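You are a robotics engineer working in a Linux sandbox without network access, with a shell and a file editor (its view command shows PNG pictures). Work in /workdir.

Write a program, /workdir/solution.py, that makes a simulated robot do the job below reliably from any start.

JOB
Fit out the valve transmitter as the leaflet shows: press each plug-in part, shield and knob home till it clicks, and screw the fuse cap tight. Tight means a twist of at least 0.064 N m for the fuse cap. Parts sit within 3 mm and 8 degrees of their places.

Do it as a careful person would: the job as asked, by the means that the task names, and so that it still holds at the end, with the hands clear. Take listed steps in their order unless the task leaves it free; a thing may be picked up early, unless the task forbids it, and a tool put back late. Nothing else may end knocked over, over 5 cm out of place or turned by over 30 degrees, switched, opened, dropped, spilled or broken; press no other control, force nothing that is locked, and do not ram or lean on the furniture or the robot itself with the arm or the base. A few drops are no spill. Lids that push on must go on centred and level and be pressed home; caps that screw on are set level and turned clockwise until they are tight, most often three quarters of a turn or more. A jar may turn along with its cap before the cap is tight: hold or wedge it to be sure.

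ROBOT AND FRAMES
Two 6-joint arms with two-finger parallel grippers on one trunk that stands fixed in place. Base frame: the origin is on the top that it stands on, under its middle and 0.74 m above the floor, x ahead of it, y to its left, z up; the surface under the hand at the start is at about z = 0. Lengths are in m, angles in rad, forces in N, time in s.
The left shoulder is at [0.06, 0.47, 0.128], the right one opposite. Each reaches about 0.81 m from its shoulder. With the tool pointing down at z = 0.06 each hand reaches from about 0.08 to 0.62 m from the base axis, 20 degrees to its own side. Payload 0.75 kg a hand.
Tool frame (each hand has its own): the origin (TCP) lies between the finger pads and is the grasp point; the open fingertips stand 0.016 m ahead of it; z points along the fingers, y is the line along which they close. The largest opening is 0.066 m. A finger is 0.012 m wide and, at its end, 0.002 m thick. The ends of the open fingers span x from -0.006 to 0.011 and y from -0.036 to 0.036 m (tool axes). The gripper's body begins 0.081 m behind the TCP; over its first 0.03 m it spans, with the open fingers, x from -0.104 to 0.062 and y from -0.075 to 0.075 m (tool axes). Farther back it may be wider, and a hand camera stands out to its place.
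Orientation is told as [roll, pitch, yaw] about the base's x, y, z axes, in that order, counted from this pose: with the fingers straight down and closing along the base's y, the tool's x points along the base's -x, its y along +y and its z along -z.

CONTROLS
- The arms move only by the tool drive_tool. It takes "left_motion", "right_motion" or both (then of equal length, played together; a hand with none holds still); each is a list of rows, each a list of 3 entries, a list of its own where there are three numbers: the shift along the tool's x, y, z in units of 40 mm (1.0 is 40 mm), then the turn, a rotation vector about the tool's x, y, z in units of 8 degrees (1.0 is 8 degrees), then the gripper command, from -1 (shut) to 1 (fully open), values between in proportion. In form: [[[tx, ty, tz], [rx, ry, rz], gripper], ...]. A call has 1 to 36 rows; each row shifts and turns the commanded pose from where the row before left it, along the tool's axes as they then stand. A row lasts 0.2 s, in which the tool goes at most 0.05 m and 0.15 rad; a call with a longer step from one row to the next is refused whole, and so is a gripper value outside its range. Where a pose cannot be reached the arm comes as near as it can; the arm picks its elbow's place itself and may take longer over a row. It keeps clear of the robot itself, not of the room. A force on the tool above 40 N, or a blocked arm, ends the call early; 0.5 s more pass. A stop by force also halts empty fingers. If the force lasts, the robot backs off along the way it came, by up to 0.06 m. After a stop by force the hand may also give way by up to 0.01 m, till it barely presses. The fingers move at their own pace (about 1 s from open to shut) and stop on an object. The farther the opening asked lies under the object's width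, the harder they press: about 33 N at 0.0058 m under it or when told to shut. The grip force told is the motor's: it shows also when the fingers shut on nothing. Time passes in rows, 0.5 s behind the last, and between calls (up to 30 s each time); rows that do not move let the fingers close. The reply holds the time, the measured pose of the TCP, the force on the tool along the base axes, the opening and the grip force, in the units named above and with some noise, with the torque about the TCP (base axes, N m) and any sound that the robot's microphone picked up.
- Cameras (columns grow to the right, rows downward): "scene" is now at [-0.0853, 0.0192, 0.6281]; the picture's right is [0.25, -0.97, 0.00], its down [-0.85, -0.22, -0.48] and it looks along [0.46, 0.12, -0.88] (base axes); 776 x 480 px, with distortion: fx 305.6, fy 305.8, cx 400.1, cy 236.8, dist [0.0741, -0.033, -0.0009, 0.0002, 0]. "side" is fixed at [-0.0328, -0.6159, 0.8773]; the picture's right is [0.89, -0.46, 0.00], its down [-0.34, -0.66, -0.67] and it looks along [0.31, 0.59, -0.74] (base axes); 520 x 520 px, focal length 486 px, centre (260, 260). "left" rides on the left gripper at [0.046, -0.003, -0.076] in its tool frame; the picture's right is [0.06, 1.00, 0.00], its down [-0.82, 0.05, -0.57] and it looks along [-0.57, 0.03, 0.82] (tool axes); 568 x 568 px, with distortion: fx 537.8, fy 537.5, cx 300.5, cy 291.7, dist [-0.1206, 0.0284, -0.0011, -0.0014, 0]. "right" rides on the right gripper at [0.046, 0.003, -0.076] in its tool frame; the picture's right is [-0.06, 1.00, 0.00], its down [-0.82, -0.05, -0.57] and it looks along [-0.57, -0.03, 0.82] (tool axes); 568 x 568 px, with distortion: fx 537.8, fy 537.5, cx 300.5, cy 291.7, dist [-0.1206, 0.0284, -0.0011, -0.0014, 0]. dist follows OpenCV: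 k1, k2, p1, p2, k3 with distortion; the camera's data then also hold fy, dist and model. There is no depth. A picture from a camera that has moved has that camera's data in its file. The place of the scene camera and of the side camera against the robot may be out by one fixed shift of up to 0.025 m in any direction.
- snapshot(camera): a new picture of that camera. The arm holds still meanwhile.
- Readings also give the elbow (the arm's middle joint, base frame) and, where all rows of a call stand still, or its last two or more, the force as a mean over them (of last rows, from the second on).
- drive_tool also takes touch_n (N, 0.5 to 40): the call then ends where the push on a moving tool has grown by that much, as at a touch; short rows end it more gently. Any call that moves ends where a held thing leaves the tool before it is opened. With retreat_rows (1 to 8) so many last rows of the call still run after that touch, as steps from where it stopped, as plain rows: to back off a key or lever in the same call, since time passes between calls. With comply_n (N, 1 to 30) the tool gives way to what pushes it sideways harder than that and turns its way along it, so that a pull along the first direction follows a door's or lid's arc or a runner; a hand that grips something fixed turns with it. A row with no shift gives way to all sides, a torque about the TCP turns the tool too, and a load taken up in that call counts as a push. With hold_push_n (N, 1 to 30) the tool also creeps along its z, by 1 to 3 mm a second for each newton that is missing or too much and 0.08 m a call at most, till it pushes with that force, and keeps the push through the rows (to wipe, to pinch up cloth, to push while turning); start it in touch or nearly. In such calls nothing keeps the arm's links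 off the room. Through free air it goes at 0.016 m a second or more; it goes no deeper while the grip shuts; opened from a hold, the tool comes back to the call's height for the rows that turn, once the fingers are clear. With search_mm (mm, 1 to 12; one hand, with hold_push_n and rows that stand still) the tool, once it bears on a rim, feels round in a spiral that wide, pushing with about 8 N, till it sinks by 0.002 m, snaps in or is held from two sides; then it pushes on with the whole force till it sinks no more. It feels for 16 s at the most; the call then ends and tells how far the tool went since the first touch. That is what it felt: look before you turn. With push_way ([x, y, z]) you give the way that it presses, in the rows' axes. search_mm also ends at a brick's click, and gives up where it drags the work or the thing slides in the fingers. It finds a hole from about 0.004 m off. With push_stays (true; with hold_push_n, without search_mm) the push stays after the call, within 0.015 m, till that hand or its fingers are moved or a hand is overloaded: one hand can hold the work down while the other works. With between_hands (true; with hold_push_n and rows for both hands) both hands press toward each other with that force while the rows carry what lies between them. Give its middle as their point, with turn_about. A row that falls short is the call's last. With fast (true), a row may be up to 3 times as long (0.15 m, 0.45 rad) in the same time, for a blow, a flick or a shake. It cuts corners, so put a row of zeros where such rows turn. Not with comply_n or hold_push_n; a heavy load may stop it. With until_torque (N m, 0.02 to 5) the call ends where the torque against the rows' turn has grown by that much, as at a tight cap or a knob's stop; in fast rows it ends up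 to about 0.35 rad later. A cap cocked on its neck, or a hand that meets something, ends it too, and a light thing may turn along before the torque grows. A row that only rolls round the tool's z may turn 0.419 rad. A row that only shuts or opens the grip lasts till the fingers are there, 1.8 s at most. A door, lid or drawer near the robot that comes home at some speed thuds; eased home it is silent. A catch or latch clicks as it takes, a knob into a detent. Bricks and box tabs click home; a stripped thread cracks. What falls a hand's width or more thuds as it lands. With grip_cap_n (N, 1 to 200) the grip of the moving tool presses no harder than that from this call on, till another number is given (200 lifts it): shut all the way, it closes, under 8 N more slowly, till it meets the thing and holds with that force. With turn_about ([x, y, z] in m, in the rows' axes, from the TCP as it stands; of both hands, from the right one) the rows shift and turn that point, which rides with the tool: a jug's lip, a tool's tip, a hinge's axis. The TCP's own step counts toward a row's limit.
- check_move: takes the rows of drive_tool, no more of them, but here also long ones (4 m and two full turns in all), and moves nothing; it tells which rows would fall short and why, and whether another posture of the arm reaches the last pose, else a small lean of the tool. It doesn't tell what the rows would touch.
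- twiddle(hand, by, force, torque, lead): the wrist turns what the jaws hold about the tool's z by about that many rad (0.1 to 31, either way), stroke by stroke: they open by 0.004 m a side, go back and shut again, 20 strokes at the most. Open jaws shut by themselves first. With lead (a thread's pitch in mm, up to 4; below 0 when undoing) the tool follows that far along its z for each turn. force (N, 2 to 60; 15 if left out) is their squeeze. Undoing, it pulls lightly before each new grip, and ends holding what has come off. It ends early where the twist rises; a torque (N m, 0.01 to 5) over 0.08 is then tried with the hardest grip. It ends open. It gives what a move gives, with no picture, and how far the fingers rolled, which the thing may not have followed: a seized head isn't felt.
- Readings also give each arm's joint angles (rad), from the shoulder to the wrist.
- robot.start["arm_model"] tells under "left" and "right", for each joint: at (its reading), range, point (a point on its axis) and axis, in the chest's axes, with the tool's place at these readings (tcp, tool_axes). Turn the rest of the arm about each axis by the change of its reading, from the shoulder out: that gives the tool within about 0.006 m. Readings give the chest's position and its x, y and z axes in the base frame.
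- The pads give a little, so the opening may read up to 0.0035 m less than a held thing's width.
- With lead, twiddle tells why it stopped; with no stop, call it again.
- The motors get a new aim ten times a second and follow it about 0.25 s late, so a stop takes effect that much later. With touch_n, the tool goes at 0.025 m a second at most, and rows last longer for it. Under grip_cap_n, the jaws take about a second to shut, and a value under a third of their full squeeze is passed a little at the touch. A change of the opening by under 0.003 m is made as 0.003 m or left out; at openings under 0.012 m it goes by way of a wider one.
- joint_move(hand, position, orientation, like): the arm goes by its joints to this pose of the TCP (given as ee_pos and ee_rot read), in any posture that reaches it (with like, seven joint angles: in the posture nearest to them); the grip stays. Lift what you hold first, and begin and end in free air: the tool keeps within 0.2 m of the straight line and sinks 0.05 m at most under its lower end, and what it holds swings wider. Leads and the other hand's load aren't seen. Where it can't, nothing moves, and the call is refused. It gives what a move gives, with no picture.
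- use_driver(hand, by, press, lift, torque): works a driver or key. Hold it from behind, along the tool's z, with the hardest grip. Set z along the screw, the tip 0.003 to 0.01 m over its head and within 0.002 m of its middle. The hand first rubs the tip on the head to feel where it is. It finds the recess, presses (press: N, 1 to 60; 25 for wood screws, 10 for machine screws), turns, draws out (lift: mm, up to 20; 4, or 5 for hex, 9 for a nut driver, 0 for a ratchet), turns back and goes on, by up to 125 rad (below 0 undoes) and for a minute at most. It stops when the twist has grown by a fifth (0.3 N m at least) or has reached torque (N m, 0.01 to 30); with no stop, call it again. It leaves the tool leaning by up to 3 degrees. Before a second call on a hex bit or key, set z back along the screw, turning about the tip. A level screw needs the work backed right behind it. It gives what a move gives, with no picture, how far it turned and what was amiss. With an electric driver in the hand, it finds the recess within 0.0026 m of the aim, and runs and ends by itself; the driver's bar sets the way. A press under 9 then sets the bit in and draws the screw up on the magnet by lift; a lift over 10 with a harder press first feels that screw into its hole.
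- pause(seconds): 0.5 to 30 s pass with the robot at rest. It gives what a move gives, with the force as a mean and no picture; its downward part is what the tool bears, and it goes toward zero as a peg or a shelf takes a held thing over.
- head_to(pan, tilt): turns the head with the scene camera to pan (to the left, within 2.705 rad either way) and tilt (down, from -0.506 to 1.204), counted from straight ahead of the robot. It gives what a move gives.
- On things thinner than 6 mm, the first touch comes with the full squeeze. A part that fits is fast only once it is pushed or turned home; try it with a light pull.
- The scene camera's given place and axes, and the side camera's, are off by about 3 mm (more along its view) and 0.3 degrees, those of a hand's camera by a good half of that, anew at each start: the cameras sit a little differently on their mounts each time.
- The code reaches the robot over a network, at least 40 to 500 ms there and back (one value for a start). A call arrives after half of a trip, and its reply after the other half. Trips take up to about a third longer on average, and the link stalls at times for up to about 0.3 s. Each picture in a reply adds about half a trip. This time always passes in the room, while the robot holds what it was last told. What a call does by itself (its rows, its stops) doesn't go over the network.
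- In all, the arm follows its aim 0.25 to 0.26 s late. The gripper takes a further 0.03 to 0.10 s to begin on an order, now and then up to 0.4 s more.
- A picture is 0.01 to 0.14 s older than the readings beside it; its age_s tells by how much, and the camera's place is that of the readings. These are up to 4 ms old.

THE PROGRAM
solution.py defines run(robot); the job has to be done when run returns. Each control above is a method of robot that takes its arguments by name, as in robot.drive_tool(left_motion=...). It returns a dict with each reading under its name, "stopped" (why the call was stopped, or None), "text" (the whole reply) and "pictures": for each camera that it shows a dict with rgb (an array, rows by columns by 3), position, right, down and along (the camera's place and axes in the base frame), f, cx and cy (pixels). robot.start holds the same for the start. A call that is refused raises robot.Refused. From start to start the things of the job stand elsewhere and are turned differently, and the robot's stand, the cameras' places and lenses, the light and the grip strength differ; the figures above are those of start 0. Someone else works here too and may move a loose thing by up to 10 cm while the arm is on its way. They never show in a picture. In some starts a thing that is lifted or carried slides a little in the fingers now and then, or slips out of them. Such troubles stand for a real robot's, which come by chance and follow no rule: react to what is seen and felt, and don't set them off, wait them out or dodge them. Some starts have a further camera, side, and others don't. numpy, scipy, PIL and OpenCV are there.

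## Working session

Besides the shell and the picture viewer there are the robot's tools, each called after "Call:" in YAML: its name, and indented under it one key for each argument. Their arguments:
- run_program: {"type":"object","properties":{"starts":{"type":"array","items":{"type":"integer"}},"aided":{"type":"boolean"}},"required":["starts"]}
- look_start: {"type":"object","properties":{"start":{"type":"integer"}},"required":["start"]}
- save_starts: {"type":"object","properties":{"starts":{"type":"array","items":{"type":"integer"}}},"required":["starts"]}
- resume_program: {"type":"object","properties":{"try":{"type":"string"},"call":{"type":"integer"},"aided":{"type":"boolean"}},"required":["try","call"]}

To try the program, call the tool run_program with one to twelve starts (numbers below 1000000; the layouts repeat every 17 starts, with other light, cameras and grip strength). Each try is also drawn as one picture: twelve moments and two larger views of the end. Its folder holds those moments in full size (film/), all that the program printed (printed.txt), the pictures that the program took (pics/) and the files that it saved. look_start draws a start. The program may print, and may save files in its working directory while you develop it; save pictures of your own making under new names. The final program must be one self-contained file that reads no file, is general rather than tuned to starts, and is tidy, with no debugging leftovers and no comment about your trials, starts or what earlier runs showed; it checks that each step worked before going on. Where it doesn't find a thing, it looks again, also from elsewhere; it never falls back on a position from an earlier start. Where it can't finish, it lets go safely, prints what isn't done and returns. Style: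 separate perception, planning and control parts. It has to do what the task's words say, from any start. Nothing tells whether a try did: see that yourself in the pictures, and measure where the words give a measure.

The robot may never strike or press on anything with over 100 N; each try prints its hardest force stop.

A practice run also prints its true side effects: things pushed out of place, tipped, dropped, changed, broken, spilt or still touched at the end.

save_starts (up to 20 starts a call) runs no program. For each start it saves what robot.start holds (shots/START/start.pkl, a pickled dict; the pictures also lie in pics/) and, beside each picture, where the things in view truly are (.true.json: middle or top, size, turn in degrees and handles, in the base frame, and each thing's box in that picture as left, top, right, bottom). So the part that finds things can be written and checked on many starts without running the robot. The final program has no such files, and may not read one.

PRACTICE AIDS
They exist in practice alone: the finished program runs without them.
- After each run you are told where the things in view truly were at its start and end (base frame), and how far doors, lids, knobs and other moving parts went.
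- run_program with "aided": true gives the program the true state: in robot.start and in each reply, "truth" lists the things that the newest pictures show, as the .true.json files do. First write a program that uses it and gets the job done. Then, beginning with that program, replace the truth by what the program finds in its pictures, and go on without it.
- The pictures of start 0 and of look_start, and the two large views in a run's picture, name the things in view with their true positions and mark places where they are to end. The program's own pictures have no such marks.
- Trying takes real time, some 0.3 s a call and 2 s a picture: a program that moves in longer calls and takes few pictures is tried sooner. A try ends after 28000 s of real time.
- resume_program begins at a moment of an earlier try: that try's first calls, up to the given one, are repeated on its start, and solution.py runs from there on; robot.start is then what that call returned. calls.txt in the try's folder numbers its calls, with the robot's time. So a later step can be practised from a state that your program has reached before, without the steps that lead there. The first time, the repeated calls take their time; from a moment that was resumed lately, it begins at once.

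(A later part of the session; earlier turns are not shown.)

```bash
cd /workdir; cat src/u_handle.py src/v_cap.py src/j_hold.py
```

```text
# ======================================================================
# Control: taking a part up and putting it down
# ======================================================================

ON_TABLE = (0.003, 0.003, 0.0008, 0.008, 0.008, 0.04)
IN_RACK = (0.002, 0.002, 0.0008, 0.1, 0.1, 0.06)
FULL_GRIP = 200
FORCE_STEP, RIM_FORCE, HOME_FORCE, PRESS_FORCE = 3, 15, 24, 36
# Where to aim, try by try, while a part lands on its rim: along the way that it can slide in the fingers.
AIMS = np.array([0, 0, 2, -2, 4, -4]) * MM


def press_home(crew, planner, part):
    """Presses on top of a part that stands in its seat; says whether it clicked."""
    side, tool = planner.pressing(part) or (None, None)
    if side is None:
        return False
    arm, above = crew.arms[side], shift(z=0.025) @ tool
    crew.park(OTHER_SIDE[side])
    crew.travel(side, arm.kinematics.joints(above))
    arm.open_to(PRESSES[part.kind.name][1] * MM)
    arm.go_straight(shift(z=0.007) @ tool, 0.15, True)
    arm.settle(shift(z=0.007) @ tool, np.array([0, 0, FINGER[0, 0]]))
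    arm.go_straight(shift(z=0.001) @ tool, 0.11)
    clicks, force, height = arm.clicks, 0, arm.miss(tool, np.zeros(3))[Z]
    while arm.clicks <= clicks and force <= PRESS_FORCE and height > -0.008:
        if arm.push(shift(z=height - 0.0015) @ tool, part.pose[:3, 3], force):
            break
        before, height = height, arm.miss(tool, np.zeros(3))[Z]
        trace("   press", force, arm.miss(tool, np.zeros(3)) * 1e3, np.array(arm.reply[side + "_force"]))
        force += 2 * FORCE_STEP * (before - height < 0.001)
    arm.ease_off()
    arm.go_straight(above, 0.25)
    return arm.clicks > clicks


class Handling:
    """Carries out one move."""

    def __init__(self, crew, planner, move):
        self.crew, self.bench, self.planner, self.move = crew, crew.bench, planner, move
        self.side, self.arm, self.part, self.kind = move.side, crew.arms[move.side], move.part, move.part.kind
        self.hold, self.earlier_clicks = None, crew.unexplained_clicks()

    def carry_out(self):
        try:
            tool = self.find_grasp()
            if tool is not None:
                self.take(tool)
                self.deliver()
        except Trouble:
            self.back_out()
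            raise

    def fail(self, tool, reason):
        self.planner.setbacks.append((self.side, tool))
        raise Trouble(reason % self.kind.name)

    def go(self, tool, load=NO_LOAD, without=()):
        goal = self.arm.kinematics.joints(tool)
        if np.isnan(goal).any():
            raise Trouble("the %s arm does not reach" % self.side)
        self.crew.travel(self.side, goal, load, without)

    def rise(self, height, pace=0.3):
        self.arm.go_straight(shift(z=height) @ self.arm.tool, pace)

    # ---- taking up

    def last_look(self, screens):
        """A picture of the part from just before the grasp, or else from elsewhere; in a list."""
        move, expected = self.move, self.move.start.pose
        view = view_before_grasp(self.crew.space(self.side, (), 0.0), self.bench.calibration.mounts[self.side],
                                 expected @ move.grasp, move.start.rise, self.part.middle, move.start.opening)
        if view:
            posture, opening = view
            self.crew.park(OTHER_SIDE[self.side])
            self.arm.open_to(min(self.arm.opening, opening))
            try:
                self.crew.travel(self.side, posture)
            except Trouble:
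                self.fail(expected @ move.grasp, "there is no way to the %s")
            self.arm.open_to(opening)
            picture = self.crew.snap(self.side)
            if len(edge_samples(picture, self.kind.outline, expected, screens)[0]) >= 25:
                return [picture]
        return self.crew.look_closely(self.part.middle, UP, screens)

    def find_grasp(self):
        """Gives the tool pose for the grasp, or None if the part is not as the plan took it to be."""
        move, part, expected = self.move, self.part, self.move.start.pose
        screens = self.bench.screens_round(part)
        pictures = self.last_look(screens)
        if not pictures:
            self.fail(expected @ move.grasp, "there is no view of the %s")
        spread = IN_RACK if part.posture == "racked" else ON_TABLE
        pose, evidence = track(pictures[0], self.kind, expected, shift(*part.middle), screens, spread)
        score = likeness(self.kind, pictures, [pose], screens)
        trace("   before grasp", evidence, score, to_vector(inverse(expected) @ pose) * 1e3)
        trace("PIC", "pre", pictures, [(self.kind.outline, pose)])
        if evidence < LEAST_EVIDENCE or score < 0.12:
            self.crew.examine(part, pictures)
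            return None
        part.pose = pose
        if part.posture == "lying" and part.certainty < 1 and right_way_round(part, pictures, screens)[1] < -0.08:
            self.crew.examine(part, pictures)
            return None
        return pose @ move.grasp if is_near(expected @ move.grasp, pose @ move.grasp, 0.004, 0.09) else None

    def take(self, tool):
        arm, start = self.arm, self.move.start
        self.crew.park(OTHER_SIDE[self.side])
        above = shift(z=start.rise) @ tool
        arm.open_to(min(arm.opening, start.opening))
        if not is_near(arm.tool, above, 0.008, 0.15):
            self.go(above)
        arm.open_to(start.opening)
        for height, pace in ((max(start.rise - 0.009, 0.014), 0.3), (0.014, 0.2), (0.005, 0.15), (0.0, 0.1)):
            stopped = arm.go_straight(shift(z=height) @ tool, pace, height > 0.02)
            if height > 0.02:
                arm.settle(shift(z=height) @ tool, tolerance=0.0012, tries=3)
            if stopped or arm.miss(shift(z=height) @ tool, np.zeros(3))[Z] > 0.0035:
                self.rise(start.rise - height)
                self.fail(tool, "the fingers do not get down to the %s")
        arm.settle(tool, tolerance=0.0013, tries=2)
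        before = arm.tool
        arm.set_grip(0, grip_cap_n=FULL_GRIP)
        trace("   shut", arm.opening * 1e3, self.move.width * 1e3, (before - tool)[:3, 3] * 1e3, (arm.tool - tool)[:3, 3] * 1e3)
        if not self.move.width - 0.0045 < arm.opening < self.move.width + 0.002:
            arm.set_grip(start.opening)
            self.rise(start.rise)
            self.fail(tool, "the fingers have missed the %s")
        guesses = [inverse(moment) @ self.part.pose for moment in (before, arm.tool)]
        picture = self.crew.snap(self.side)
        self.hold, self.part.seat = Hold(self.kind, picture, arm.tool, guesses), None
        trace("PIC", "ref", [picture], [(self.kind.outline, self.held_pose)])
        arm.go_straight(above, 0.25)
        self.check_hold()

    @property
    def held_pose(self):
        return self.arm.tool @ self.hold.pose

    def is_holding(self):
        return self.hold is not None and self.arm.opening > self.move.width - 0.0055

    def has_clicked(self):
        return self.crew.unexplained_clicks() > self.earlier_clicks

    def check_hold(self):
        """Sees how the part sits in the fingers now; gives the picture."""
        if not self.is_holding():
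            raise Trouble("the %s has slipped out of the fingers" % self.kind.name)
        picture = self.crew.snap(self.side)
        self.hold.follow(picture, self.arm.tool)
        trace("PIC", "held", [picture], [(self.kind.outline, self.held_pose)])
        return picture

    # ---- putting down

    def tool_over(self, pose, height):
        return shift(z=height) @ pose @ inverse(self.hold.pose)

    def height_over(self, pose):
        return self.held_pose[Z, 3] - pose[Z, 3]

    def head_for(self, places):
        """Plans anew, for the best of the places that the present hold suits, or else for the table."""
        grasp = inverse(self.hold.pose)
        move = self.planner.redirect(self.move, grasp, places) or self.planner.way_to_table(self.move, grasp)
        if move is None:
            raise Trouble("there is nowhere to put the %s" % self.kind.name)
        self.move = move

    def bring_over(self):
        """Carries the part to above its place; gives the picture taken there."""
        picture = None
        for _ in range(5):
            if not is_near(self.move.grasp, inverse(self.hold.pose), 0.003, 0.07):
                trace("   ADAPT", to_vector(inverse(self.move.grasp) @ inverse(self.hold.pose)) * 1e3)
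                self.head_for([self.move.place])
            elif picture:
                return picture
            end, lift = self.move.end.pose, self.move.place.lift
            try:
                self.go(self.tool_over(end, lift + 0.016 if lift else LEAST_RISE),
                        part_balls(self.kind, self.hold.pose), [self.part])
            except Trouble:
                if self.is_holding():
                    self.fail(self.tool_over(end, 0), "the %s does not get to its place")
            picture = self.check_hold()
        raise Trouble("the %s keeps sliding in the fingers" % self.kind.name)

    def deliver(self):
        misses = 0
        while misses < len(AIMS):
            picture = self.bring_over()
            place, target = self.move.place, self.move.end.pose
            if not place.lift:
                return self.set_down(target)
            aside = AIMS[misses] * unit(np.cross(self.arm.tool[:3, Y], UP))
            aim = shift(*aside) @ self.chassis_error(picture) @ target
            outcome = self.lower_in(aim, place, RIM_FORCE + FORCE_STEP * (misses > 0))
            trace("   OUTCOME", outcome, target[:3, 3] * 1e3)
            if outcome == "home":
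                return self.let_go(target, place.posture, place.seat)
            if outcome == "silent":
                self.part.misfits[place.seat] += 1
                others = self.planner.seats_for(self.part)
                if place.seat in others:
                    return self.press_in(target, place.seat)
                self.hold.pose = inverse(self.arm.tool) @ shift(z=-min(self.height_over(target), 0)) @ self.held_pose
                self.head_for([self.planner.seat_place(seat) for seat in others])
            misses = misses + 1 if outcome == "blocked" else 0
            self.rise(place.lift + 0.016 - self.height_over(target), 0.2)
        self.part.certainty = 0
        self.fail(self.tool_over(self.move.end.pose, 0), "the %s does not go in")

    def chassis_error(self, picture):
        """By how much the chassis shows away from where it is thought to be, round the place."""
        screens = [(part.kind.outline, part.pose) for part in self.bench.parts if part.seat]
        screens.append((self.kind.outline, self.held_pose))
        chassis, target = self.bench.chassis, self.move.end.pose
        fit = fit_outline(picture, CHASSIS_OUTLINE, chassis, [0.0007] * 3 + [0.002] * 3, (3, 2, 1.5, 1), screens)
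        error = (fit.pose @ inverse(chassis) @ target - target)[:2, 3]
        trace("   chassis", error * 1e3, fit.agreement, fit.count)
        sound = self.move.place.seat and fit.count > 100 and fit.agreement > 0.6 and np.linalg.norm(error) < 0.002
        return shift(*error) if sound else np.eye(4)

    def set_down(self, target):
        for height, pace in ((0.02, 0.3), (0.008, 0.2), (0.0, 0.1)):
            stopped = self.arm.go_straight(self.tool_over(target, height), pace, height > 0.01)
            if stopped or self.height_over(target) > max(height + 0.004, 0.007):
                self.rise(LEAST_RISE - height)
                self.fail(self.tool_over(target, 0), "something is under the %s")
        miss = (self.held_pose - target)[:2, 3]
        resting = shift(*miss, -target[Z, 3] + resting_pose(self.kind, self.move.place.posture)[Z, 3]) @ target
        self.arm.ease_off()
        self.let_go(resting, self.move.place.posture)

    def lower_to_rim(self, target, rim, lift):
        """Brings the part down to just over the rim that it has to pass; says whether it got there."""
        for height in np.linspace(rim, lift, int((lift - rim) / 0.011) + 1)[::-1] + 0.003:
            tool = self.tool_over(target, height)
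            if self.arm.go_straight(tool, 0.15, True) or self.height_over(target) > height + 0.004:
                return False
            self.arm.settle(tool, self.hold.pose[:3, 3], tries=5 if height < rim + 0.004 else 1)
        trace("   hover", to_vector(inverse(target) @ self.held_pose) * 1e3)
        return True

    def lower_in(self, target, place, rim_force):
        """Lowers the part into its socket or hole, and pushes if it is to click.

        The outcome is "home", "blocked", or "silent" for a part that has gone down without its click.
        """
        arm, seat = self.arm, place.seat
        rim = seat.depth if seat else place.lift - self.kind.pins * MM
        if not self.lower_to_rim(target, rim, place.lift):
            return "blocked"
        clicks = bool(seat and seat.clicks)
        enough, home_force = 0.0015, HOME_FORCE + FORCE_STEP * self.part.misfits[seat]
        if self.kind.name == "cooler":
            # It is let go as soon as it is on its valve, which a hand leaning on it would lever out of its socket.
            enough, rim_force = rim - 0.0035, 0
        force, height, is_down = 0, self.height_over(target), False
        while force <= (home_force if is_down else rim_force) and height > (-0.012 if clicks else enough):
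            if force == 0 and height > enough + 0.001 * clicks + 0.0005:
                step = 0.006 if height > rim else 0.009
                arm.go_straight(self.tool_over(target, max(height - step, enough - 0.0015 * (not clicks))), 0.11)
            else:
                arm.push(self.tool_over(target, height - 0.0015), target[:3, 3], force)
            before, height = height, self.height_over(target)
            trace("   sink", force, to_vector(inverse(target) @ self.held_pose) * 1e3, np.array(arm.reply[self.side + "_force"]))
            slides = is_down and force > RIM_FORCE and before - height > 0.0015
            is_down = clicks and height < rim - 0.003
            if slides or not self.is_holding() or is_down and self.has_clicked():
                break
            force += FORCE_STEP * (before - height < 0.001)
        arm.ease_off()
        if self.has_clicked() if clicks else height < enough + 0.001:
            return "home"
        return "silent" if is_down else "blocked"

    def press_in(self, pose, seat):
        """Leaves the part in its seat and presses on its top, which takes more force than a grip can pass on."""
        self.let_go(pose, "racked", seat)
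        if self.has_clicked() or press_home(self.crew, self.planner, self.part):
            self.part.posture = "fitted"
        else:
            self.part.certainty = 0

    def let_go(self, pose, posture, seat=None):
        self.arm.set_grip(self.move.end.opening)
        self.hold = None
        self.part.pose, self.part.posture, self.part.seat = pose, posture, seat
        self.rise(self.move.end.rise)

    def back_out(self):
        """After trouble: puts down what the hand still holds, or notes where it was lost."""
        if self.hold is None:
            return
        for _ in range(3):
            if not self.is_holding():
                break
            try:
                self.head_for([])
                self.bring_over()
                return self.set_down(self.move.end.pose)
            except Trouble:
                continue
        self.bench.lose(self.part, self.arm.tool[:3, 3])
        self.arm.set_grip(self.move.width + 0.008)
        self.rise(0.02)


# ======================================================================
# Control: screwing the fuse cap tight
# ======================================================================

CAP_GRIP = 20
CAP_HOLD = 0.031
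CAP_STEP = 0.15
CAP_PUSH = 2
CAP_STROKES = 6
# The twist as it is read, with the wrist's own friction in it, at which the cap is well past tight.
TIGHT_TWIST = 0.17


def cap_stroke(space, cap, opening):
    """The posture with the hand straight above the cap, and the range through which the wrist can roll there."""
    q = space.kinematics.joints(cap.pose @ shift(z=CAP_HOLD) @ FINGERS_DOWN)
    rolls = np.arange(-2.85, 2.86, 0.05)
    postures = np.c_[np.tile(q[:5], (len(rolls), 1)), rolls]
    free = np.r_[False, space.clearance(postures, opening) > 0, False]
    starts, ends = np.flatnonzero(free[1:] & ~free[:-1]), np.flatnonzero(free[:-1] & ~free[1:])
    if not len(starts):
        return q, 0.0, 0.0
    longest = (ends - starts).argmax()
    return q, rolls[starts[longest]], rolls[ends[longest] - 1]


def turn_cap(arm, q, last_roll, axis):
    """Rolls the wrist on from a posture, bearing down lightly; gives the angle turned and whether the cap is tight."""
    first_roll, twists = q[5], [0.0]
    while q[5] + CAP_STEP < last_roll:
        tool = arm.kinematics.tool(q) @ spin(Z, CAP_STEP)
        tool[Z, 3] = arm.tool[Z, 3] - 0.0003
        q = arm.kinematics.joints(tool)
        if arm.push(tool, axis, CAP_PUSH, rolling=True):
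            break
        twists.append(arm.reply[arm.side + "_torque"][Z])
        if twists[-1] > TIGHT_TWIST and twists[-1] + twists[-2] > 1.6 * TIGHT_TWIST:
            trace("   twists", np.array(twists) * 100)
            return q[5] - first_roll, True
    trace("   twists", np.array(twists) * 100)
    return q[5] - first_roll, False


def tighten_cap(crew, cap):
    """Turns the cap clockwise, stroke by stroke, until it is found tight again on a fresh grip."""
    opening = HOLDS["fuse cap"][2][0] * MM + 0.007
    strokes = {side: cap_stroke(crew.space(side, [cap], 0.0, PARKED[OTHER_SIDE[side]]), cap, opening) for side in SIDES}
    side = max(SIDES, key=lambda s: strokes[s][2] - strokes[s][1])
    arm, (q, first_roll, last_roll) = crew.arms[side], strokes[side]
    trace("cap stroke", side, first_roll, last_roll)
    if last_roll - first_roll < 1:
        raise Trouble("there is no room to turn the fuse cap")
    start = arm.kinematics.tool(np.r_[q[:5], first_roll])
    crew.park(OTHER_SIDE[side])
    arm.open_to(opening)
    was_tight = False
    for _ in range(int(CAP_STROKES * 5.7 / (last_roll - first_roll))):
        crew.travel(side, arm.kinematics.joints(shift(z=0.03) @ start))
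        arm.go_straight(start, 0.2, True)
        arm.settle(start, np.array([0, 0, 0.008]), 0.0007)
        arm.set_grip(0, grip_cap_n=CAP_GRIP)
        if abs(arm.opening - opening + 0.0085) > 0.003:
            arm.set_grip(opening, grip_cap_n=FULL_GRIP)
            arm.go_straight(shift(z=0.03) @ arm.tool, 0.3)
            break
        turned, tight = turn_cap(arm, arm.kinematics.joints(start), last_roll, cap.pose[:3, 3])
        arm.ease_off()
        arm.set_grip(opening, grip_cap_n=FULL_GRIP)
        arm.go_straight(shift(z=0.03) @ arm.tool, 0.3)
        if tight and was_tight and turned < 1:
            return
        was_tight = tight
    raise Trouble("the fuse cap does not get tight")


# ======================================================================
# Perception: how a part sits in the fingers
# ======================================================================

IN_HAND = (0.0012, 0.0012, 0.0005, 0.01, 0.01, 0.02)
HAND_SLACK = np.array([0.0001] * 3 + [0.0005] * 3)
SLIDES = np.stack(np.meshgrid(*[np.arange(-12, 12.1, 0.5) * MM] * 2), -1).reshape(-1, 2)
TWISTS = np.arange(-12, 12.1, 1.5) * DEG


def finger_plane(tool):
    """A frame between the pads, in whose x-y plane a held part can slide."""
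    return tool @ shift(z=0.007) @ spin(X, np.pi / 2)


def squeezed(kind, held):
    """A part's pose in the tool frame once the pads have squared it up and brought it to the middle."""
    centre = (held @ (0, 0, inverse(held)[Z, 3], 1))[:3]
    if kind.is_round:
        held = aligned(held, Z, unit(held[:3, Z] * (1, 0, 1)), centre)
    else:
        across = np.abs(held[Y, :3]).argmax()
        held = aligned(held, across, np.array([0, np.sign(held[Y, across]), 0]), centre)
    return shift(y=-centre[Y]) @ held


class FineEdges:
    """For eight directions, how far edges stand out from those round them, in the straightened picture at half size."""

    def __init__(self, picture):
        tones, blocked = (cv2.undistort(image, picture.lens, picture.distortion)
                          for image in (picture.tones, picture.blocked.astype(np.uint8)))
        tones = cv2.resize(tones, None, fx=0.5, fy=0.5, interpolation=cv2.INTER_AREA)
        gx, gy = cv2.Sobel(tones, -1, 1, 0) / 8, cv2.Sobel(tones, -1, 0, 1) / 8
        maps = []
        for angle in np.arange(8) * np.pi / 8:
            c, s = np.float32(np.cos(angle)), np.float32(np.sin(angle))
            ends = [(round(4 + way * c), round(4 + way * s)) for way in (-3, 3)]
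            stroke = cv2.line(np.zeros((9, 9), np.float32), *ends, 1.0)
            across = np.linalg.norm(cv2.filter2D(c * gy - s * gx, -1, stroke / stroke.sum()), axis=2)
            edge = np.maximum(across - 1.2 * cv2.blur(np.linalg.norm(c * gx + s * gy, axis=2), (3, 3)), 0)
            edge /= edge + 4
            maps.append(cv2.GaussianBlur(edge, (0, 0), 0.7) - cv2.GaussianBlur(edge, (0, 0), 3))
        self.maps = np.array(maps) * np.pad(blocked[6:-6:2, 6:-6:2] == 0, 3)
        self.focal, self.centre = picture.lens[0, 0] / 2, picture.lens[:2, 2] / 2 - 0.25

    def on_part(self, kind, view):
        """The clearest edges on a part at a pose in the camera's frame: points on it, directions and weights."""
        strengths = self.maps.max(0)
        rows, columns = np.nonzero(strengths > 0.08)
        rays = np.c_[(np.c_[columns, rows] - self.centre) / self.focal, np.ones(len(rows))]
        depth, nearest, least = (np.full(len(rays), 0.02) for _ in range(3))
        for _ in range(30):
            distance = np.min([solid.distance(rays * depth[:, None]) for solid in part_solids(kind, view)], axis=0)
            nearest, least = np.where(distance < least, depth, nearest), np.minimum(distance, least)
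            depth = depth + np.clip(distance, 0, 0.02) / 1.2
        strengths, ways = strengths[rows, columns], self.maps.argmax(0)[rows, columns]
        kept = np.flatnonzero(least < 0.0007)
        kept = kept[np.argsort(-strengths[kept])]
        kept = kept[np.sort(np.unique(np.c_[rows, columns][kept] // 3, axis=0, return_index=True)[1])][:350]
        weights = strengths[kept] / np.sqrt(np.bincount(ways[kept], strengths[kept], 8)[ways[kept]] + 1)
        return move_points(inverse(view), rays[kept] * nearest[kept, None]), ways[kept], weights / (weights.sum() + 0.5)

    def match(self, points, ways, weights):
        """How well each set of points (m, n, 3) in the camera's frame lies on edges that run the given ways."""
        cells = points[..., :2] * (np.float32(self.focal) / points[..., 2:]) + np.float32(self.centre + 0.5)
        cells = np.clip(cells, 0, self.maps.shape[1] - 1).astype(np.int32)
        return self.maps[ways, cells[..., 1], cells[..., 0]] @ weights


class Hold:
    """A part's pose in the tool frame, followed from picture to picture by the edges that it showed last."""

    def __init__(self, kind, picture, tool, guesses):
        self.kind = kind
        fits = [self.fit(picture, tool, tool @ squeezed(kind, guess)) for guess in guesses]
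        self.adopt(picture, FineEdges(picture), tool, max(fits, key=lambda fit: fit[1])[0])

    def fit(self, picture, tool, guess):
        prior = pose_prior(self.kind, guess, finger_plane(tool), IN_HAND)
        pose = fit_views([picture], self.kind.outline, guess, prior, (2, 1.4, 1), (), HAND_SLACK)[1][0]
        evidence = np.r_[edge_evidence(picture, self.kind.outline, pose), np.zeros(15)].mean()
        trace("   in hand", evidence, to_vector(inverse(guess) @ pose) * 1e3)
        return pose if evidence > LEAST_EVIDENCE else guess, evidence

    def adopt(self, picture, edges, tool, pose):
        self.pose = inverse(tool) @ pose
        points, _, tangents = edge_samples(picture, self.kind.outline, pose)
        outline = points, direction_bins(tangents), np.full(len(points), 1 / (len(points) + 15))
        seen = edges.on_part(self.kind, inverse(picture.pose) @ pose)
        self.points, self.ways, self.weights = (np.concatenate(pair) for pair in zip(outline, seen))

    def follow(self, picture, tool):
        """Takes in a new picture, in which the part may have slid or twisted."""
        edges, plane, into = FineEdges(picture), finger_plane(tool), inverse(picture.pose)
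        twisted = plane @ spin(Z, TWISTS) @ inverse(plane) @ tool @ self.pose
        slides = np.float32(SLIDES @ (into @ plane)[:3, :2].T)[:, None]
        scores = np.array([edges.match(np.float32(points) + slides, self.ways, self.weights)
                           for points in move_points(into @ twisted, self.points)])
        far = np.linalg.norm(SLIDES, axis=1) / MM
        doubts = 0.012 * np.abs(TWISTS[:, None]) / DEG + 0.1 * (1 - np.exp(-(far / 1.5) ** 2)) + 0.004 * far
        twist, slide = np.unravel_index((scores / max(scores.max(), 0.2) - doubts).argmax(), scores.shape)
        trace("   slide", TWISTS[twist] / DEG, SLIDES[slide] * 1e3, scores[twist, slide], scores[8, 1200], scores.max(), "down", -tool[2, [0, 2]])
        guess = shift(*plane[:3, :2] @ SLIDES[slide]) @ twisted[twist]
        self.adopt(picture, edges, tool, self.fit(picture, tool, guess)[0])
```

```bash
cd /workdir; sed -n 72,112p src/i_detect.py; cat src/r_arm.py; cat dev/job.py; cat dev/t35.py
```

```text
def colour_match(features, colour):
    return np.exp(-0.25 * (((features - np.float32(colour[0])) / np.float32(colour[1])) ** 2).sum(-1))


def seen_colours(picture, kind, pose, screens):
    """The colour, against the table's, of each coloured stretch of a part; nan where it is out of sight."""
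    eye = (inverse(pose) @ picture.pose[:, 3])[:3]
    colours = np.full((len(kind.colours), 3), np.nan)
    for row, (bottom, top, _) in zip(colours, kind.colours):
        grid = np.meshgrid(*[np.linspace(-0.45, 0.45, 3) * half for half in kind.half], np.linspace(bottom, top, 4))
        points = np.stack(grid, -1).reshape(-1, 3) * MM
        if abs(pose[Z, Z]) < 0.7:
            points[:, :2] += 0.6 * unit(eye[:2]) * kind.half * MM
        world = move_points(pose, points)
        pixels = picture.project(world)
        shows = picture.shows(pixels) & ~screened(world, picture.pose[:3, 3], screens)
        if shows.mean() > 0.6:
            row[:] = np.median(colour_features(sample_image(picture.rgb, pixels[None, shows])[0]), 0) - picture.table
    return colours


def best_pictures(pictures, point, screens, count):
    """The pictures that show a point best."""
    showing = [p for p in pictures if p.shows(p.project(point), 25) and (inverse(p.pose) @ np.r_[point, 1])[Z] > 0.03
               and not screened(point[None], p.pose[:3, 3], screens)[0]]
    return sorted(showing, key=lambda p: np.linalg.norm(p.pose[:3, 3] - point))[:count]


def likeness(kind, pictures, poses, screens):
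    """How well a part's edges and colours match the pictures, each with its own pose of the part; from 0 to 1."""
    edges = [edge_evidence(p, kind.outline, pose, screens) for p, pose in zip(pictures, poses)]
    colours = [seen_colours(p, kind, pose, screens) for p, pose in zip(pictures, poses)]
    matches = []
    for index, (_, _, colour) in enumerate(kind.colours):
        found = [row[index] for row in colours if not np.isnan(row[index, 0])]
        matches.append(colour_match(np.median(found, 0), colour) if found else 0.4)
    return float(np.concatenate(edges + [np.zeros(30)]).mean() * np.mean(matches) ** 0.5)


def appraise(part, pictures, screens, widths=(2.5, 1.6, 1)):
    """Refines the pose of a part on the table, and scores how well it matches."""


# ======================================================================
# Control: one arm
# ======================================================================

ROW_SHIFT, ROW_TURN = 0.04, 8 * DEG
MAX_ROWS = 36
# For each joint: torque to the radian, its lag at rest and through friction, and how far these vary between arms.
STIFFNESS = np.array([170.0, 265.0, 250.0, 68.0, 120.0, 18.0])
LAGS = np.array([(0, -3.1, 4.9, 0, 0, 0), (2.6, 8.4, 6.2, 1.8, 3.0, 3.2)]) * 1e-3
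LAG_SPREAD = np.array([(1, 1.3, 2.2, 1.5, 1.5, 0.7), (0.6, 1.3, 1.2, 0.9, 0.8, 0.5)]) * 1e-3
STICKING_PER_NM = np.array([0, 1.58, 0.36, 2.0, 0, 0]) * 1e-3
SAG_SHARE = 0.73


class Arm:
    """Moves one arm by its joints, making up for their sag and friction."""

    def __init__(self, robot, side):
        self.robot, self.side = robot, side
        self.nominal = self.kinematics = NOMINAL[side]
        self.offsets = np.zeros(6)
        self.lags, self.lag_doubt = LAGS.copy(), np.diag(LAG_SPREAD.ravel() ** 2)
        self.clicks = 0         # latches heard to take, less those heard to let go
        self.note(robot.start)
        self.aim = self.read_pose
        self.grip = 1.0

    def note(self, reply):
        """Takes in the readings of a reply."""
        self.reply = reply
        turn = Rotation.from_euler("xyz", reply[self.side + "_ee_rot"]).as_matrix()
        self.read_pose = make_pose(turn, reply[self.side + "_ee_pos"]) @ FINGERS_DOWN
        self.read_q = self.nominal.joints(self.read_pose)
        self.opening = reply[self.side + "_opening"]
        sounds = re.findall(r"\w+", str(reply.get("heard") or ""))
        self.clicks += sounds.count("snap") - sounds.count("pop")
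        trace("HEARD", sounds)

    @property
    def q(self):
        return self.read_q + self.offsets

    @property
    def tool(self):
        return self.kinematics.tool(self.q)

    def joint_aim(self, q, heading=0.0, exerted=0.0):
        """The aims under which the arm is at q, with the joints going the ways of heading and exerting torques."""
        weight = self.nominal.gravity_torque(q)
        sticking = self.lags[1] + STICKING_PER_NM * np.abs(weight - exerted)
        return q - self.offsets + self.lags[0] + (exerted - SAG_SHARE * weight) / STIFFNESS + heading * sticking

    def learn_lags(self, aim, heading):
        """Refines the lags from where a slow, free move has left the joints."""
        effect = np.c_[np.eye(6), np.diag(heading)]
        wobble = 0.004 * np.linalg.inv(self.kinematics.jacobian(self.q, self.tool[:3, 3]))[:, 3:]
        noise = wobble @ wobble.T + np.diag(0.0018 ** 2 + (2 * LAGS[1] * (heading == 0)) ** 2)
        surprise = aim - self.joint_aim(self.q, heading)
        weight = np.linalg.inv(effect @ self.lag_doubt @ effect.T + noise)
        if surprise @ weight @ surprise < 60:
            gain = self.lag_doubt @ effect.T @ weight
            self.lags += (gain @ surprise).reshape(2, 6)
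            self.lag_doubt += 0.02 * np.diag(LAG_SPREAD.ravel() ** 2) - gain @ effect @ self.lag_doubt

    def relax(self):
        """Makes the present posture the commanded one."""
        q = self.joint_aim(self.q)
        aim = self.nominal.tool(q)
        angles = Rotation.from_matrix((aim @ FINGERS_DOWN)[:3, :3]).as_euler("xyz")
        try:
            self.note(self.robot.joint_move(hand=self.side, position=aim[:3, 3].tolist(), orientation=angles.tolist(),
                                            like=np.insert(q * JOINT_SIGN[self.side], 2, 0).tolist()))
            self.aim = aim
        except self.robot.Refused as refusal:
            trace("   relax refused", refusal)
            self.aim = self.read_pose

    def send(self, aims):
        """Plays joint aims, a row each unless the step is too long. Returns why the robot stopped early, or None."""
        poses, rows = [self.aim], []
        for pose in self.nominal.tool(np.array(aims)):
            start, whole = poses[-1], to_vector(inverse(poses[-1]) @ pose)
            count = int(max(np.linalg.norm(whole[:3]) / 0.048, np.linalg.norm(whole[3:]) / 0.146)) + 1
            poses += [blend(start, pose, (k + 1) / count) for k in range(count)]
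        for before, after in zip(poses, poses[1:]):
            step = to_vector(inverse(before) @ after)
            rows.append([(step[:3] / ROW_SHIFT).tolist(), (step[3:] / ROW_TURN).tolist(), self.grip])
        for first in range(0, len(rows), MAX_ROWS):
            try:
                self.note(self.robot.drive_tool(**{self.side + "_motion": rows[first:first + MAX_ROWS]}))
                reason = self.reply["stopped"] or ("out of reach" if "out of reach" in self.reply["text"] else None)
            except self.robot.Refused as refusal:
                reason = str(refusal)
            if reason:
                trace("   STOPPED", reason)
                self.relax()
                return reason
            self.aim = poses[min(first + MAX_ROWS, len(rows))]
        return None

    def paced(self, path, pace):
        """The postures of a path at which the rows end, easing in and out."""
        poses = self.nominal.tool(path)
        steps = inverse(poses[:-1]) @ poses[1:]
        turns = Rotation.from_matrix(steps[:, :3, :3]).magnitude()
        effort = np.max([np.linalg.norm(steps[:, :3, 3], axis=1) / ROW_SHIFT, turns / ROW_TURN * 1.1,
                         np.abs(np.diff(path, axis=0)).max(1) / 0.17], axis=0)
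        done = np.r_[0, np.cumsum(effort + 1e-9)] / pace
        rows = int(np.ceil(done[-1])) + 2
        ease = np.minimum(np.minimum(np.arange(rows) + 1, rows - np.arange(rows)) / 2, 1)
        marks = np.cumsum(ease) / ease.sum() * done[-1]
        return np.array([np.interp(marks, done, column) for column in path.T]).T

    def follow(self, path, pace=0.85, learn=False):
        """Goes along closely spaced postures and comes to rest at the last."""
        postures = self.paced(np.array(path), pace)
        moves = np.diff(np.r_[[self.q], postures], axis=0)
        heading, aims = np.zeros(6), []
        for q, move in zip(postures, moves):
            heading = np.where(np.abs(move) > 1e-4, np.sign(move), heading)
            aims.append(self.joint_aim(q, heading))
        stopped = self.send(aims + [aims[-1], self.joint_aim(postures[-1])])
        if learn and not stopped:
            self.learn_lags(aims[-1], heading)
        return stopped

    def go_straight(self, tool, pace=0.4, learn=False):
        path = straight_line(self.kinematics, self.tool, tool)
        if np.isnan(path).any():
            return "out of reach"
        return self.follow(path, pace, learn)

    def miss(self, tool, point):
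        """How far a point on the tool, given in its frame, is from where it would be at that tool pose; and the turn."""
        error = to_vector(shift(*-point) @ inverse(tool) @ self.tool @ shift(*point))
        return np.r_[tool[:3, :3] @ error[:3], tool[:3, :3] @ error[3:]]

    def settle(self, tool, point=np.zeros(3), tolerance=0.001, tries=5):
        """Nudges the joints until a point on the tool is in place; says whether it got there."""
        goal = self.kinematics.joints(tool)
        for attempt in range(tries + 1):
            miss = self.miss(tool, point)
            trace("   settle", miss * 1e3, (self.q - goal) * 1e3)
            if np.linalg.norm(miss * (1, 1, 0.3, 0.03, 0.03, 0.015)) < tolerance * (1 + 0.1 * attempt):
                return True
            if attempt == tries or np.isnan(goal).any():
                return False
            error = goal - self.q
            heading = np.where(np.abs(error) > np.maximum(0.0011, 0.25 * LAGS[1]), np.sign(error), 0)
            rest, aim = self.joint_aim(goal), self.joint_aim(goal, heading)
            if not self.send([aim, aim, aim, rest]):
                self.learn_lags(aim, heading)
        return False

    def set_grip(self, opening, **options):
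        """Opens or closes the fingers; an opening of 0 grips."""
        self.grip = float(np.clip(2 * opening / FULL_OPENING - 1, -1, 1))
        self.note(self.robot.drive_tool(**{self.side + "_motion": [[[0.0] * 3, [0.0] * 3, self.grip]]}, **options))

    def open_to(self, opening):
        if abs(self.opening - opening) > 0.0015 or self.grip == -1:
            self.set_grip(opening)

    def blend_to(self, aim, rows):
        start = self.nominal.joints(self.aim)
        rows = max(rows, int(np.abs(aim - start).sum() / 0.12) + 1)
        return self.send(list(np.linspace(start, aim, rows + 1)[1:]) + [aim])

    def push(self, tool, point, force, rolling=False):
        """Bears down with a force at a point of the base frame, going towards a tool pose."""
        q = self.kinematics.joints(tool)
        if np.isnan(q).any():
            return "out of reach"
        jacobian = self.kinematics.jacobian(q, point)
        heading = np.clip(np.linalg.solve(jacobian, np.r_[-UP, 0, 0, -rolling]) / 0.3, -1, 1)
        return self.blend_to(self.joint_aim(q, heading, -force * jacobian[Z]), 2)

    def ease_off(self):
        self.blend_to(self.joint_aim(self.q), 3)
import sys,pickle,os,traceback;sys.path.insert(0,'/workdir/dev')
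_N=[0,0,None];_T=[None];_run=run;_t0=_time.process_time()
class _Rec:
    def __init__(s,robot):s.r=robot;s.Refused=robot.Refused;s.start=robot.start
    def __getattr__(s,n):
        f=getattr(s.r,n)
        def g(**kw):
            _N[0]+=1;r=f(**kw);_N[2]=r.get('time',_N[2]);_T[0]=r.get('truth',_T[0]);return r
        return g
_trace=trace
def _pack(p):return dict(jpg=cv2.imencode('.png',p.rgb)[1] if False else None,n=p.n,pose=p.pose,side=p.side,read_q=p.read_q,opening=p.opening,table=p.table,lens=p.lens,dist=p.distortion)
_init=Picture.__init__
def _pinit(s,*a,**k):_init(s,*a,**k);s.n=_N[0]
Picture.__init__=_pinit
def trace(*a):
    if a[0]=='PIC':
        for p in a[2]:
            im=(255*(p.rgb/255)**0.7).astype('u1');im[p.blocked]=im[p.blocked]//2+np.array([0,0,60],'u1')
            for (o,W),col in zip(a[3],((0,255,0),(255,0,255),(255,255,0))):
                if o is not None:
                    for u in edge_samples(p,o,W)[1]:cv2.circle(im,tuple(np.round(u*16).astype(int)),14,col,-1,cv2.LINE_AA,4)
            cv2.imwrite('o%04d_%s.jpg'%(p.n,a[1]),im[...,::-1])
            if a[1] in('ref','held','pre') and _T[0]:
                t=_truth(KINDS[_N[1]],a[3][0][1])
                if t:_trace('   TRUE',a[1],'#%d'%p.n,t[0]*1e3,t[1:],np.degrees(np.arccos(a[3][0][1][2,2])))
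            pickle.dump((_pack(p),a[1],[W for _,W in a[3]],_N[1],_T[0]),open('pics.pkl','ab'))
    elif a[0]=='HEARD':
        if a[1]:_trace('   HEARD',*a[1])
    elif a[0]=='MOVE':
        m=a[1];g=m.grasp;_N[1]=m.part.kind.name
        _trace('MOVE #%d t=%s'%(_N[0],_N[2]),m.part.kind.name,m.part.posture,m.part.middle*1e3,m.side,'tau',int(round(np.degrees(np.arctan2(g[2,0],-g[2,2])))),g[:3,3]*1e3,'->',m.place.posture,m.end.pose[:3,3]*1e3,'cost',m.cost,m.start.opening*1e3,m.end.opening*1e3,'cpu %.0f'%(_time.process_time()-_t0))
    elif a[0]=='STEP':
        j=a[1];b=j.bench;c=b.calibration;O=j.planner.open_seats;n=19-len(O);_N[1]=O[0].kind;_trace('STEP',n,O[0].kind,'#%d'%_N[0],'clicks',j.crew.unexplained_clicks())
        pickle.dump(dict(call=_N[0],n=n,mounts=c.given_mounts,first=c.first_chassis,numbers=c.numbers,leaflet=b.leaflet,table=b.table_colours,parts=[(p.kind.name,p.pose,p.posture,p.score,p.certainty) for p in b.parts],arms={s:(r.lags,r.lag_doubt,r.aim,r.grip) for s,r in j.crew.arms.items()}),open('state%d.pkl'%n,'wb'))
    else:_trace(*a)
def restore(j,robot,path):
    d=pickle.load(open('/workdir/runs/'+path,'rb'));b=j.bench;_N[0]=d['call']
    b.calibration=Calibration(d['mounts'],d['first']);b.calibration.adopt(d['numbers']);b.leaflet=d['leaflet'];b.table_colours=d['table'];b.surveyed=True
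    b.parts=[Part(KINDS[p[0]],*p[1:]) for p in d['parts']];O=j.planner.open_seats;j.all=list(O)
    for p in b.parts:
        if p.posture=='fitted':
            p.seat=min((s for s in O if s.kind==p.kind.name),key=lambda s:np.linalg.norm((s.pose(b.chassis)-p.pose)[:3,3]));O.remove(p.seat);j.crew.arms['left'].clicks+=p.seat.clicks
    for s,r in j.crew.arms.items():
        r.lags,r.lag_doubt,r.aim,r.grip=d['arms'][s];r.offsets=b.calibration.offsets[s];r.kinematics=b.calibration.kinematics[s];j.crew.snap(s)
def run(robot):
    robot=_Rec(robot);R=open('/workdir/dev/resume.txt').read().split() if os.path.exists('/workdir/dev/resume.txt') else []
    if R:
        Job.survey=lambda j:restore(j,robot,R[0])
        if len(R)>1:
            sv=Job.survey
            def survey(j):sv(j);j.planner.open_seats[:]=[j.all[int(i)] for i in R[1:]]
            Job.survey=survey
    try:_run(robot)
    except Exception:_trace(traceback.format_exc());print('CRASH',traceback.format_exc()[-300:])
    _trace('END #%d'%_N[0],_N[2],'cpu %.0f'%(_time.process_time()-_t0))

_NAMES={'coil':'tank coil','cooler':'anode cooler','fuse':'cartridge fuse','relay':'antenna relay','shield':'valve shield'}
def _truth(kind,pose):
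    T=_T[0]
    if not T:return None
    T=T['things'] if isinstance(T,dict) else T
    c=(pose@(0,0,(kind.height-kind.pins)/2*MM,1))[:3];n=_NAMES.get(kind.name,kind.name)
    L=[t for t in T if n in t['name'] and np.linalg.norm(t['centre']-c)<0.04]
    if not L:return None
    t=min(L,key=lambda t:np.linalg.norm(t['centre']-c));return np.array(t['centre'])-c,t.get('tilt'),t['yaw']
import pickle,numpy as np,sys
from lib import *
rows=pickle.load(open('/workdir/tmp/cands.pkl','rb'))
def colour(r):
    m=[]
    for i,(_,_,c) in enumerate(KINDS[r[1]].colours):
        f=[x[i] for x in r[7] if not np.isnan(x[i,0])];m.append(colour_match(np.median(f,0),c) if f else .4)
    return np.mean(m)
def old(r):return r[4]
def new(r):
    g=[]
    for e,w in zip(r[5],r[6]):
        g+=[(e[w//2==k].mean(),(w//2==k).sum()) for k in range(4) if (w//2==k).sum()>=3]
    if not g:return 0
    g=np.array(g);n=g[:,1].sum();w=np.sqrt(g[:,1])
    return np.exp((np.log(g[:,0]+.03)*w).sum()/w.sum())*n/(n+30)*colour(r)**.5
for k in KINDS:
    for f in (old,new):
        R=[r for r in rows if r[1]==k];T={}
        for r in R:
            if r[3]=='T':key=(r[0],tuple(np.round(r[8][:2]/.03)));T[key]=max(T.get(key,0),f(r))
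        t=np.sort(list(T.values()));F=sorted([(f(r),r) for r in R if r[3] not in('T','self')],key=lambda x:-x[0])[:4]
        print('%-12s'%(k if f is old else ''),len(t),t[[0,1,2,len(t)//2]].round(2),'|',' '.join('%.2f(%s %s %s%s)'%(x,r[0][-2:],r[2][:2],r[3][:9],' fx%d'%(r[9]*1e3) if r[9]<.015 else '') for x,r in F))
```

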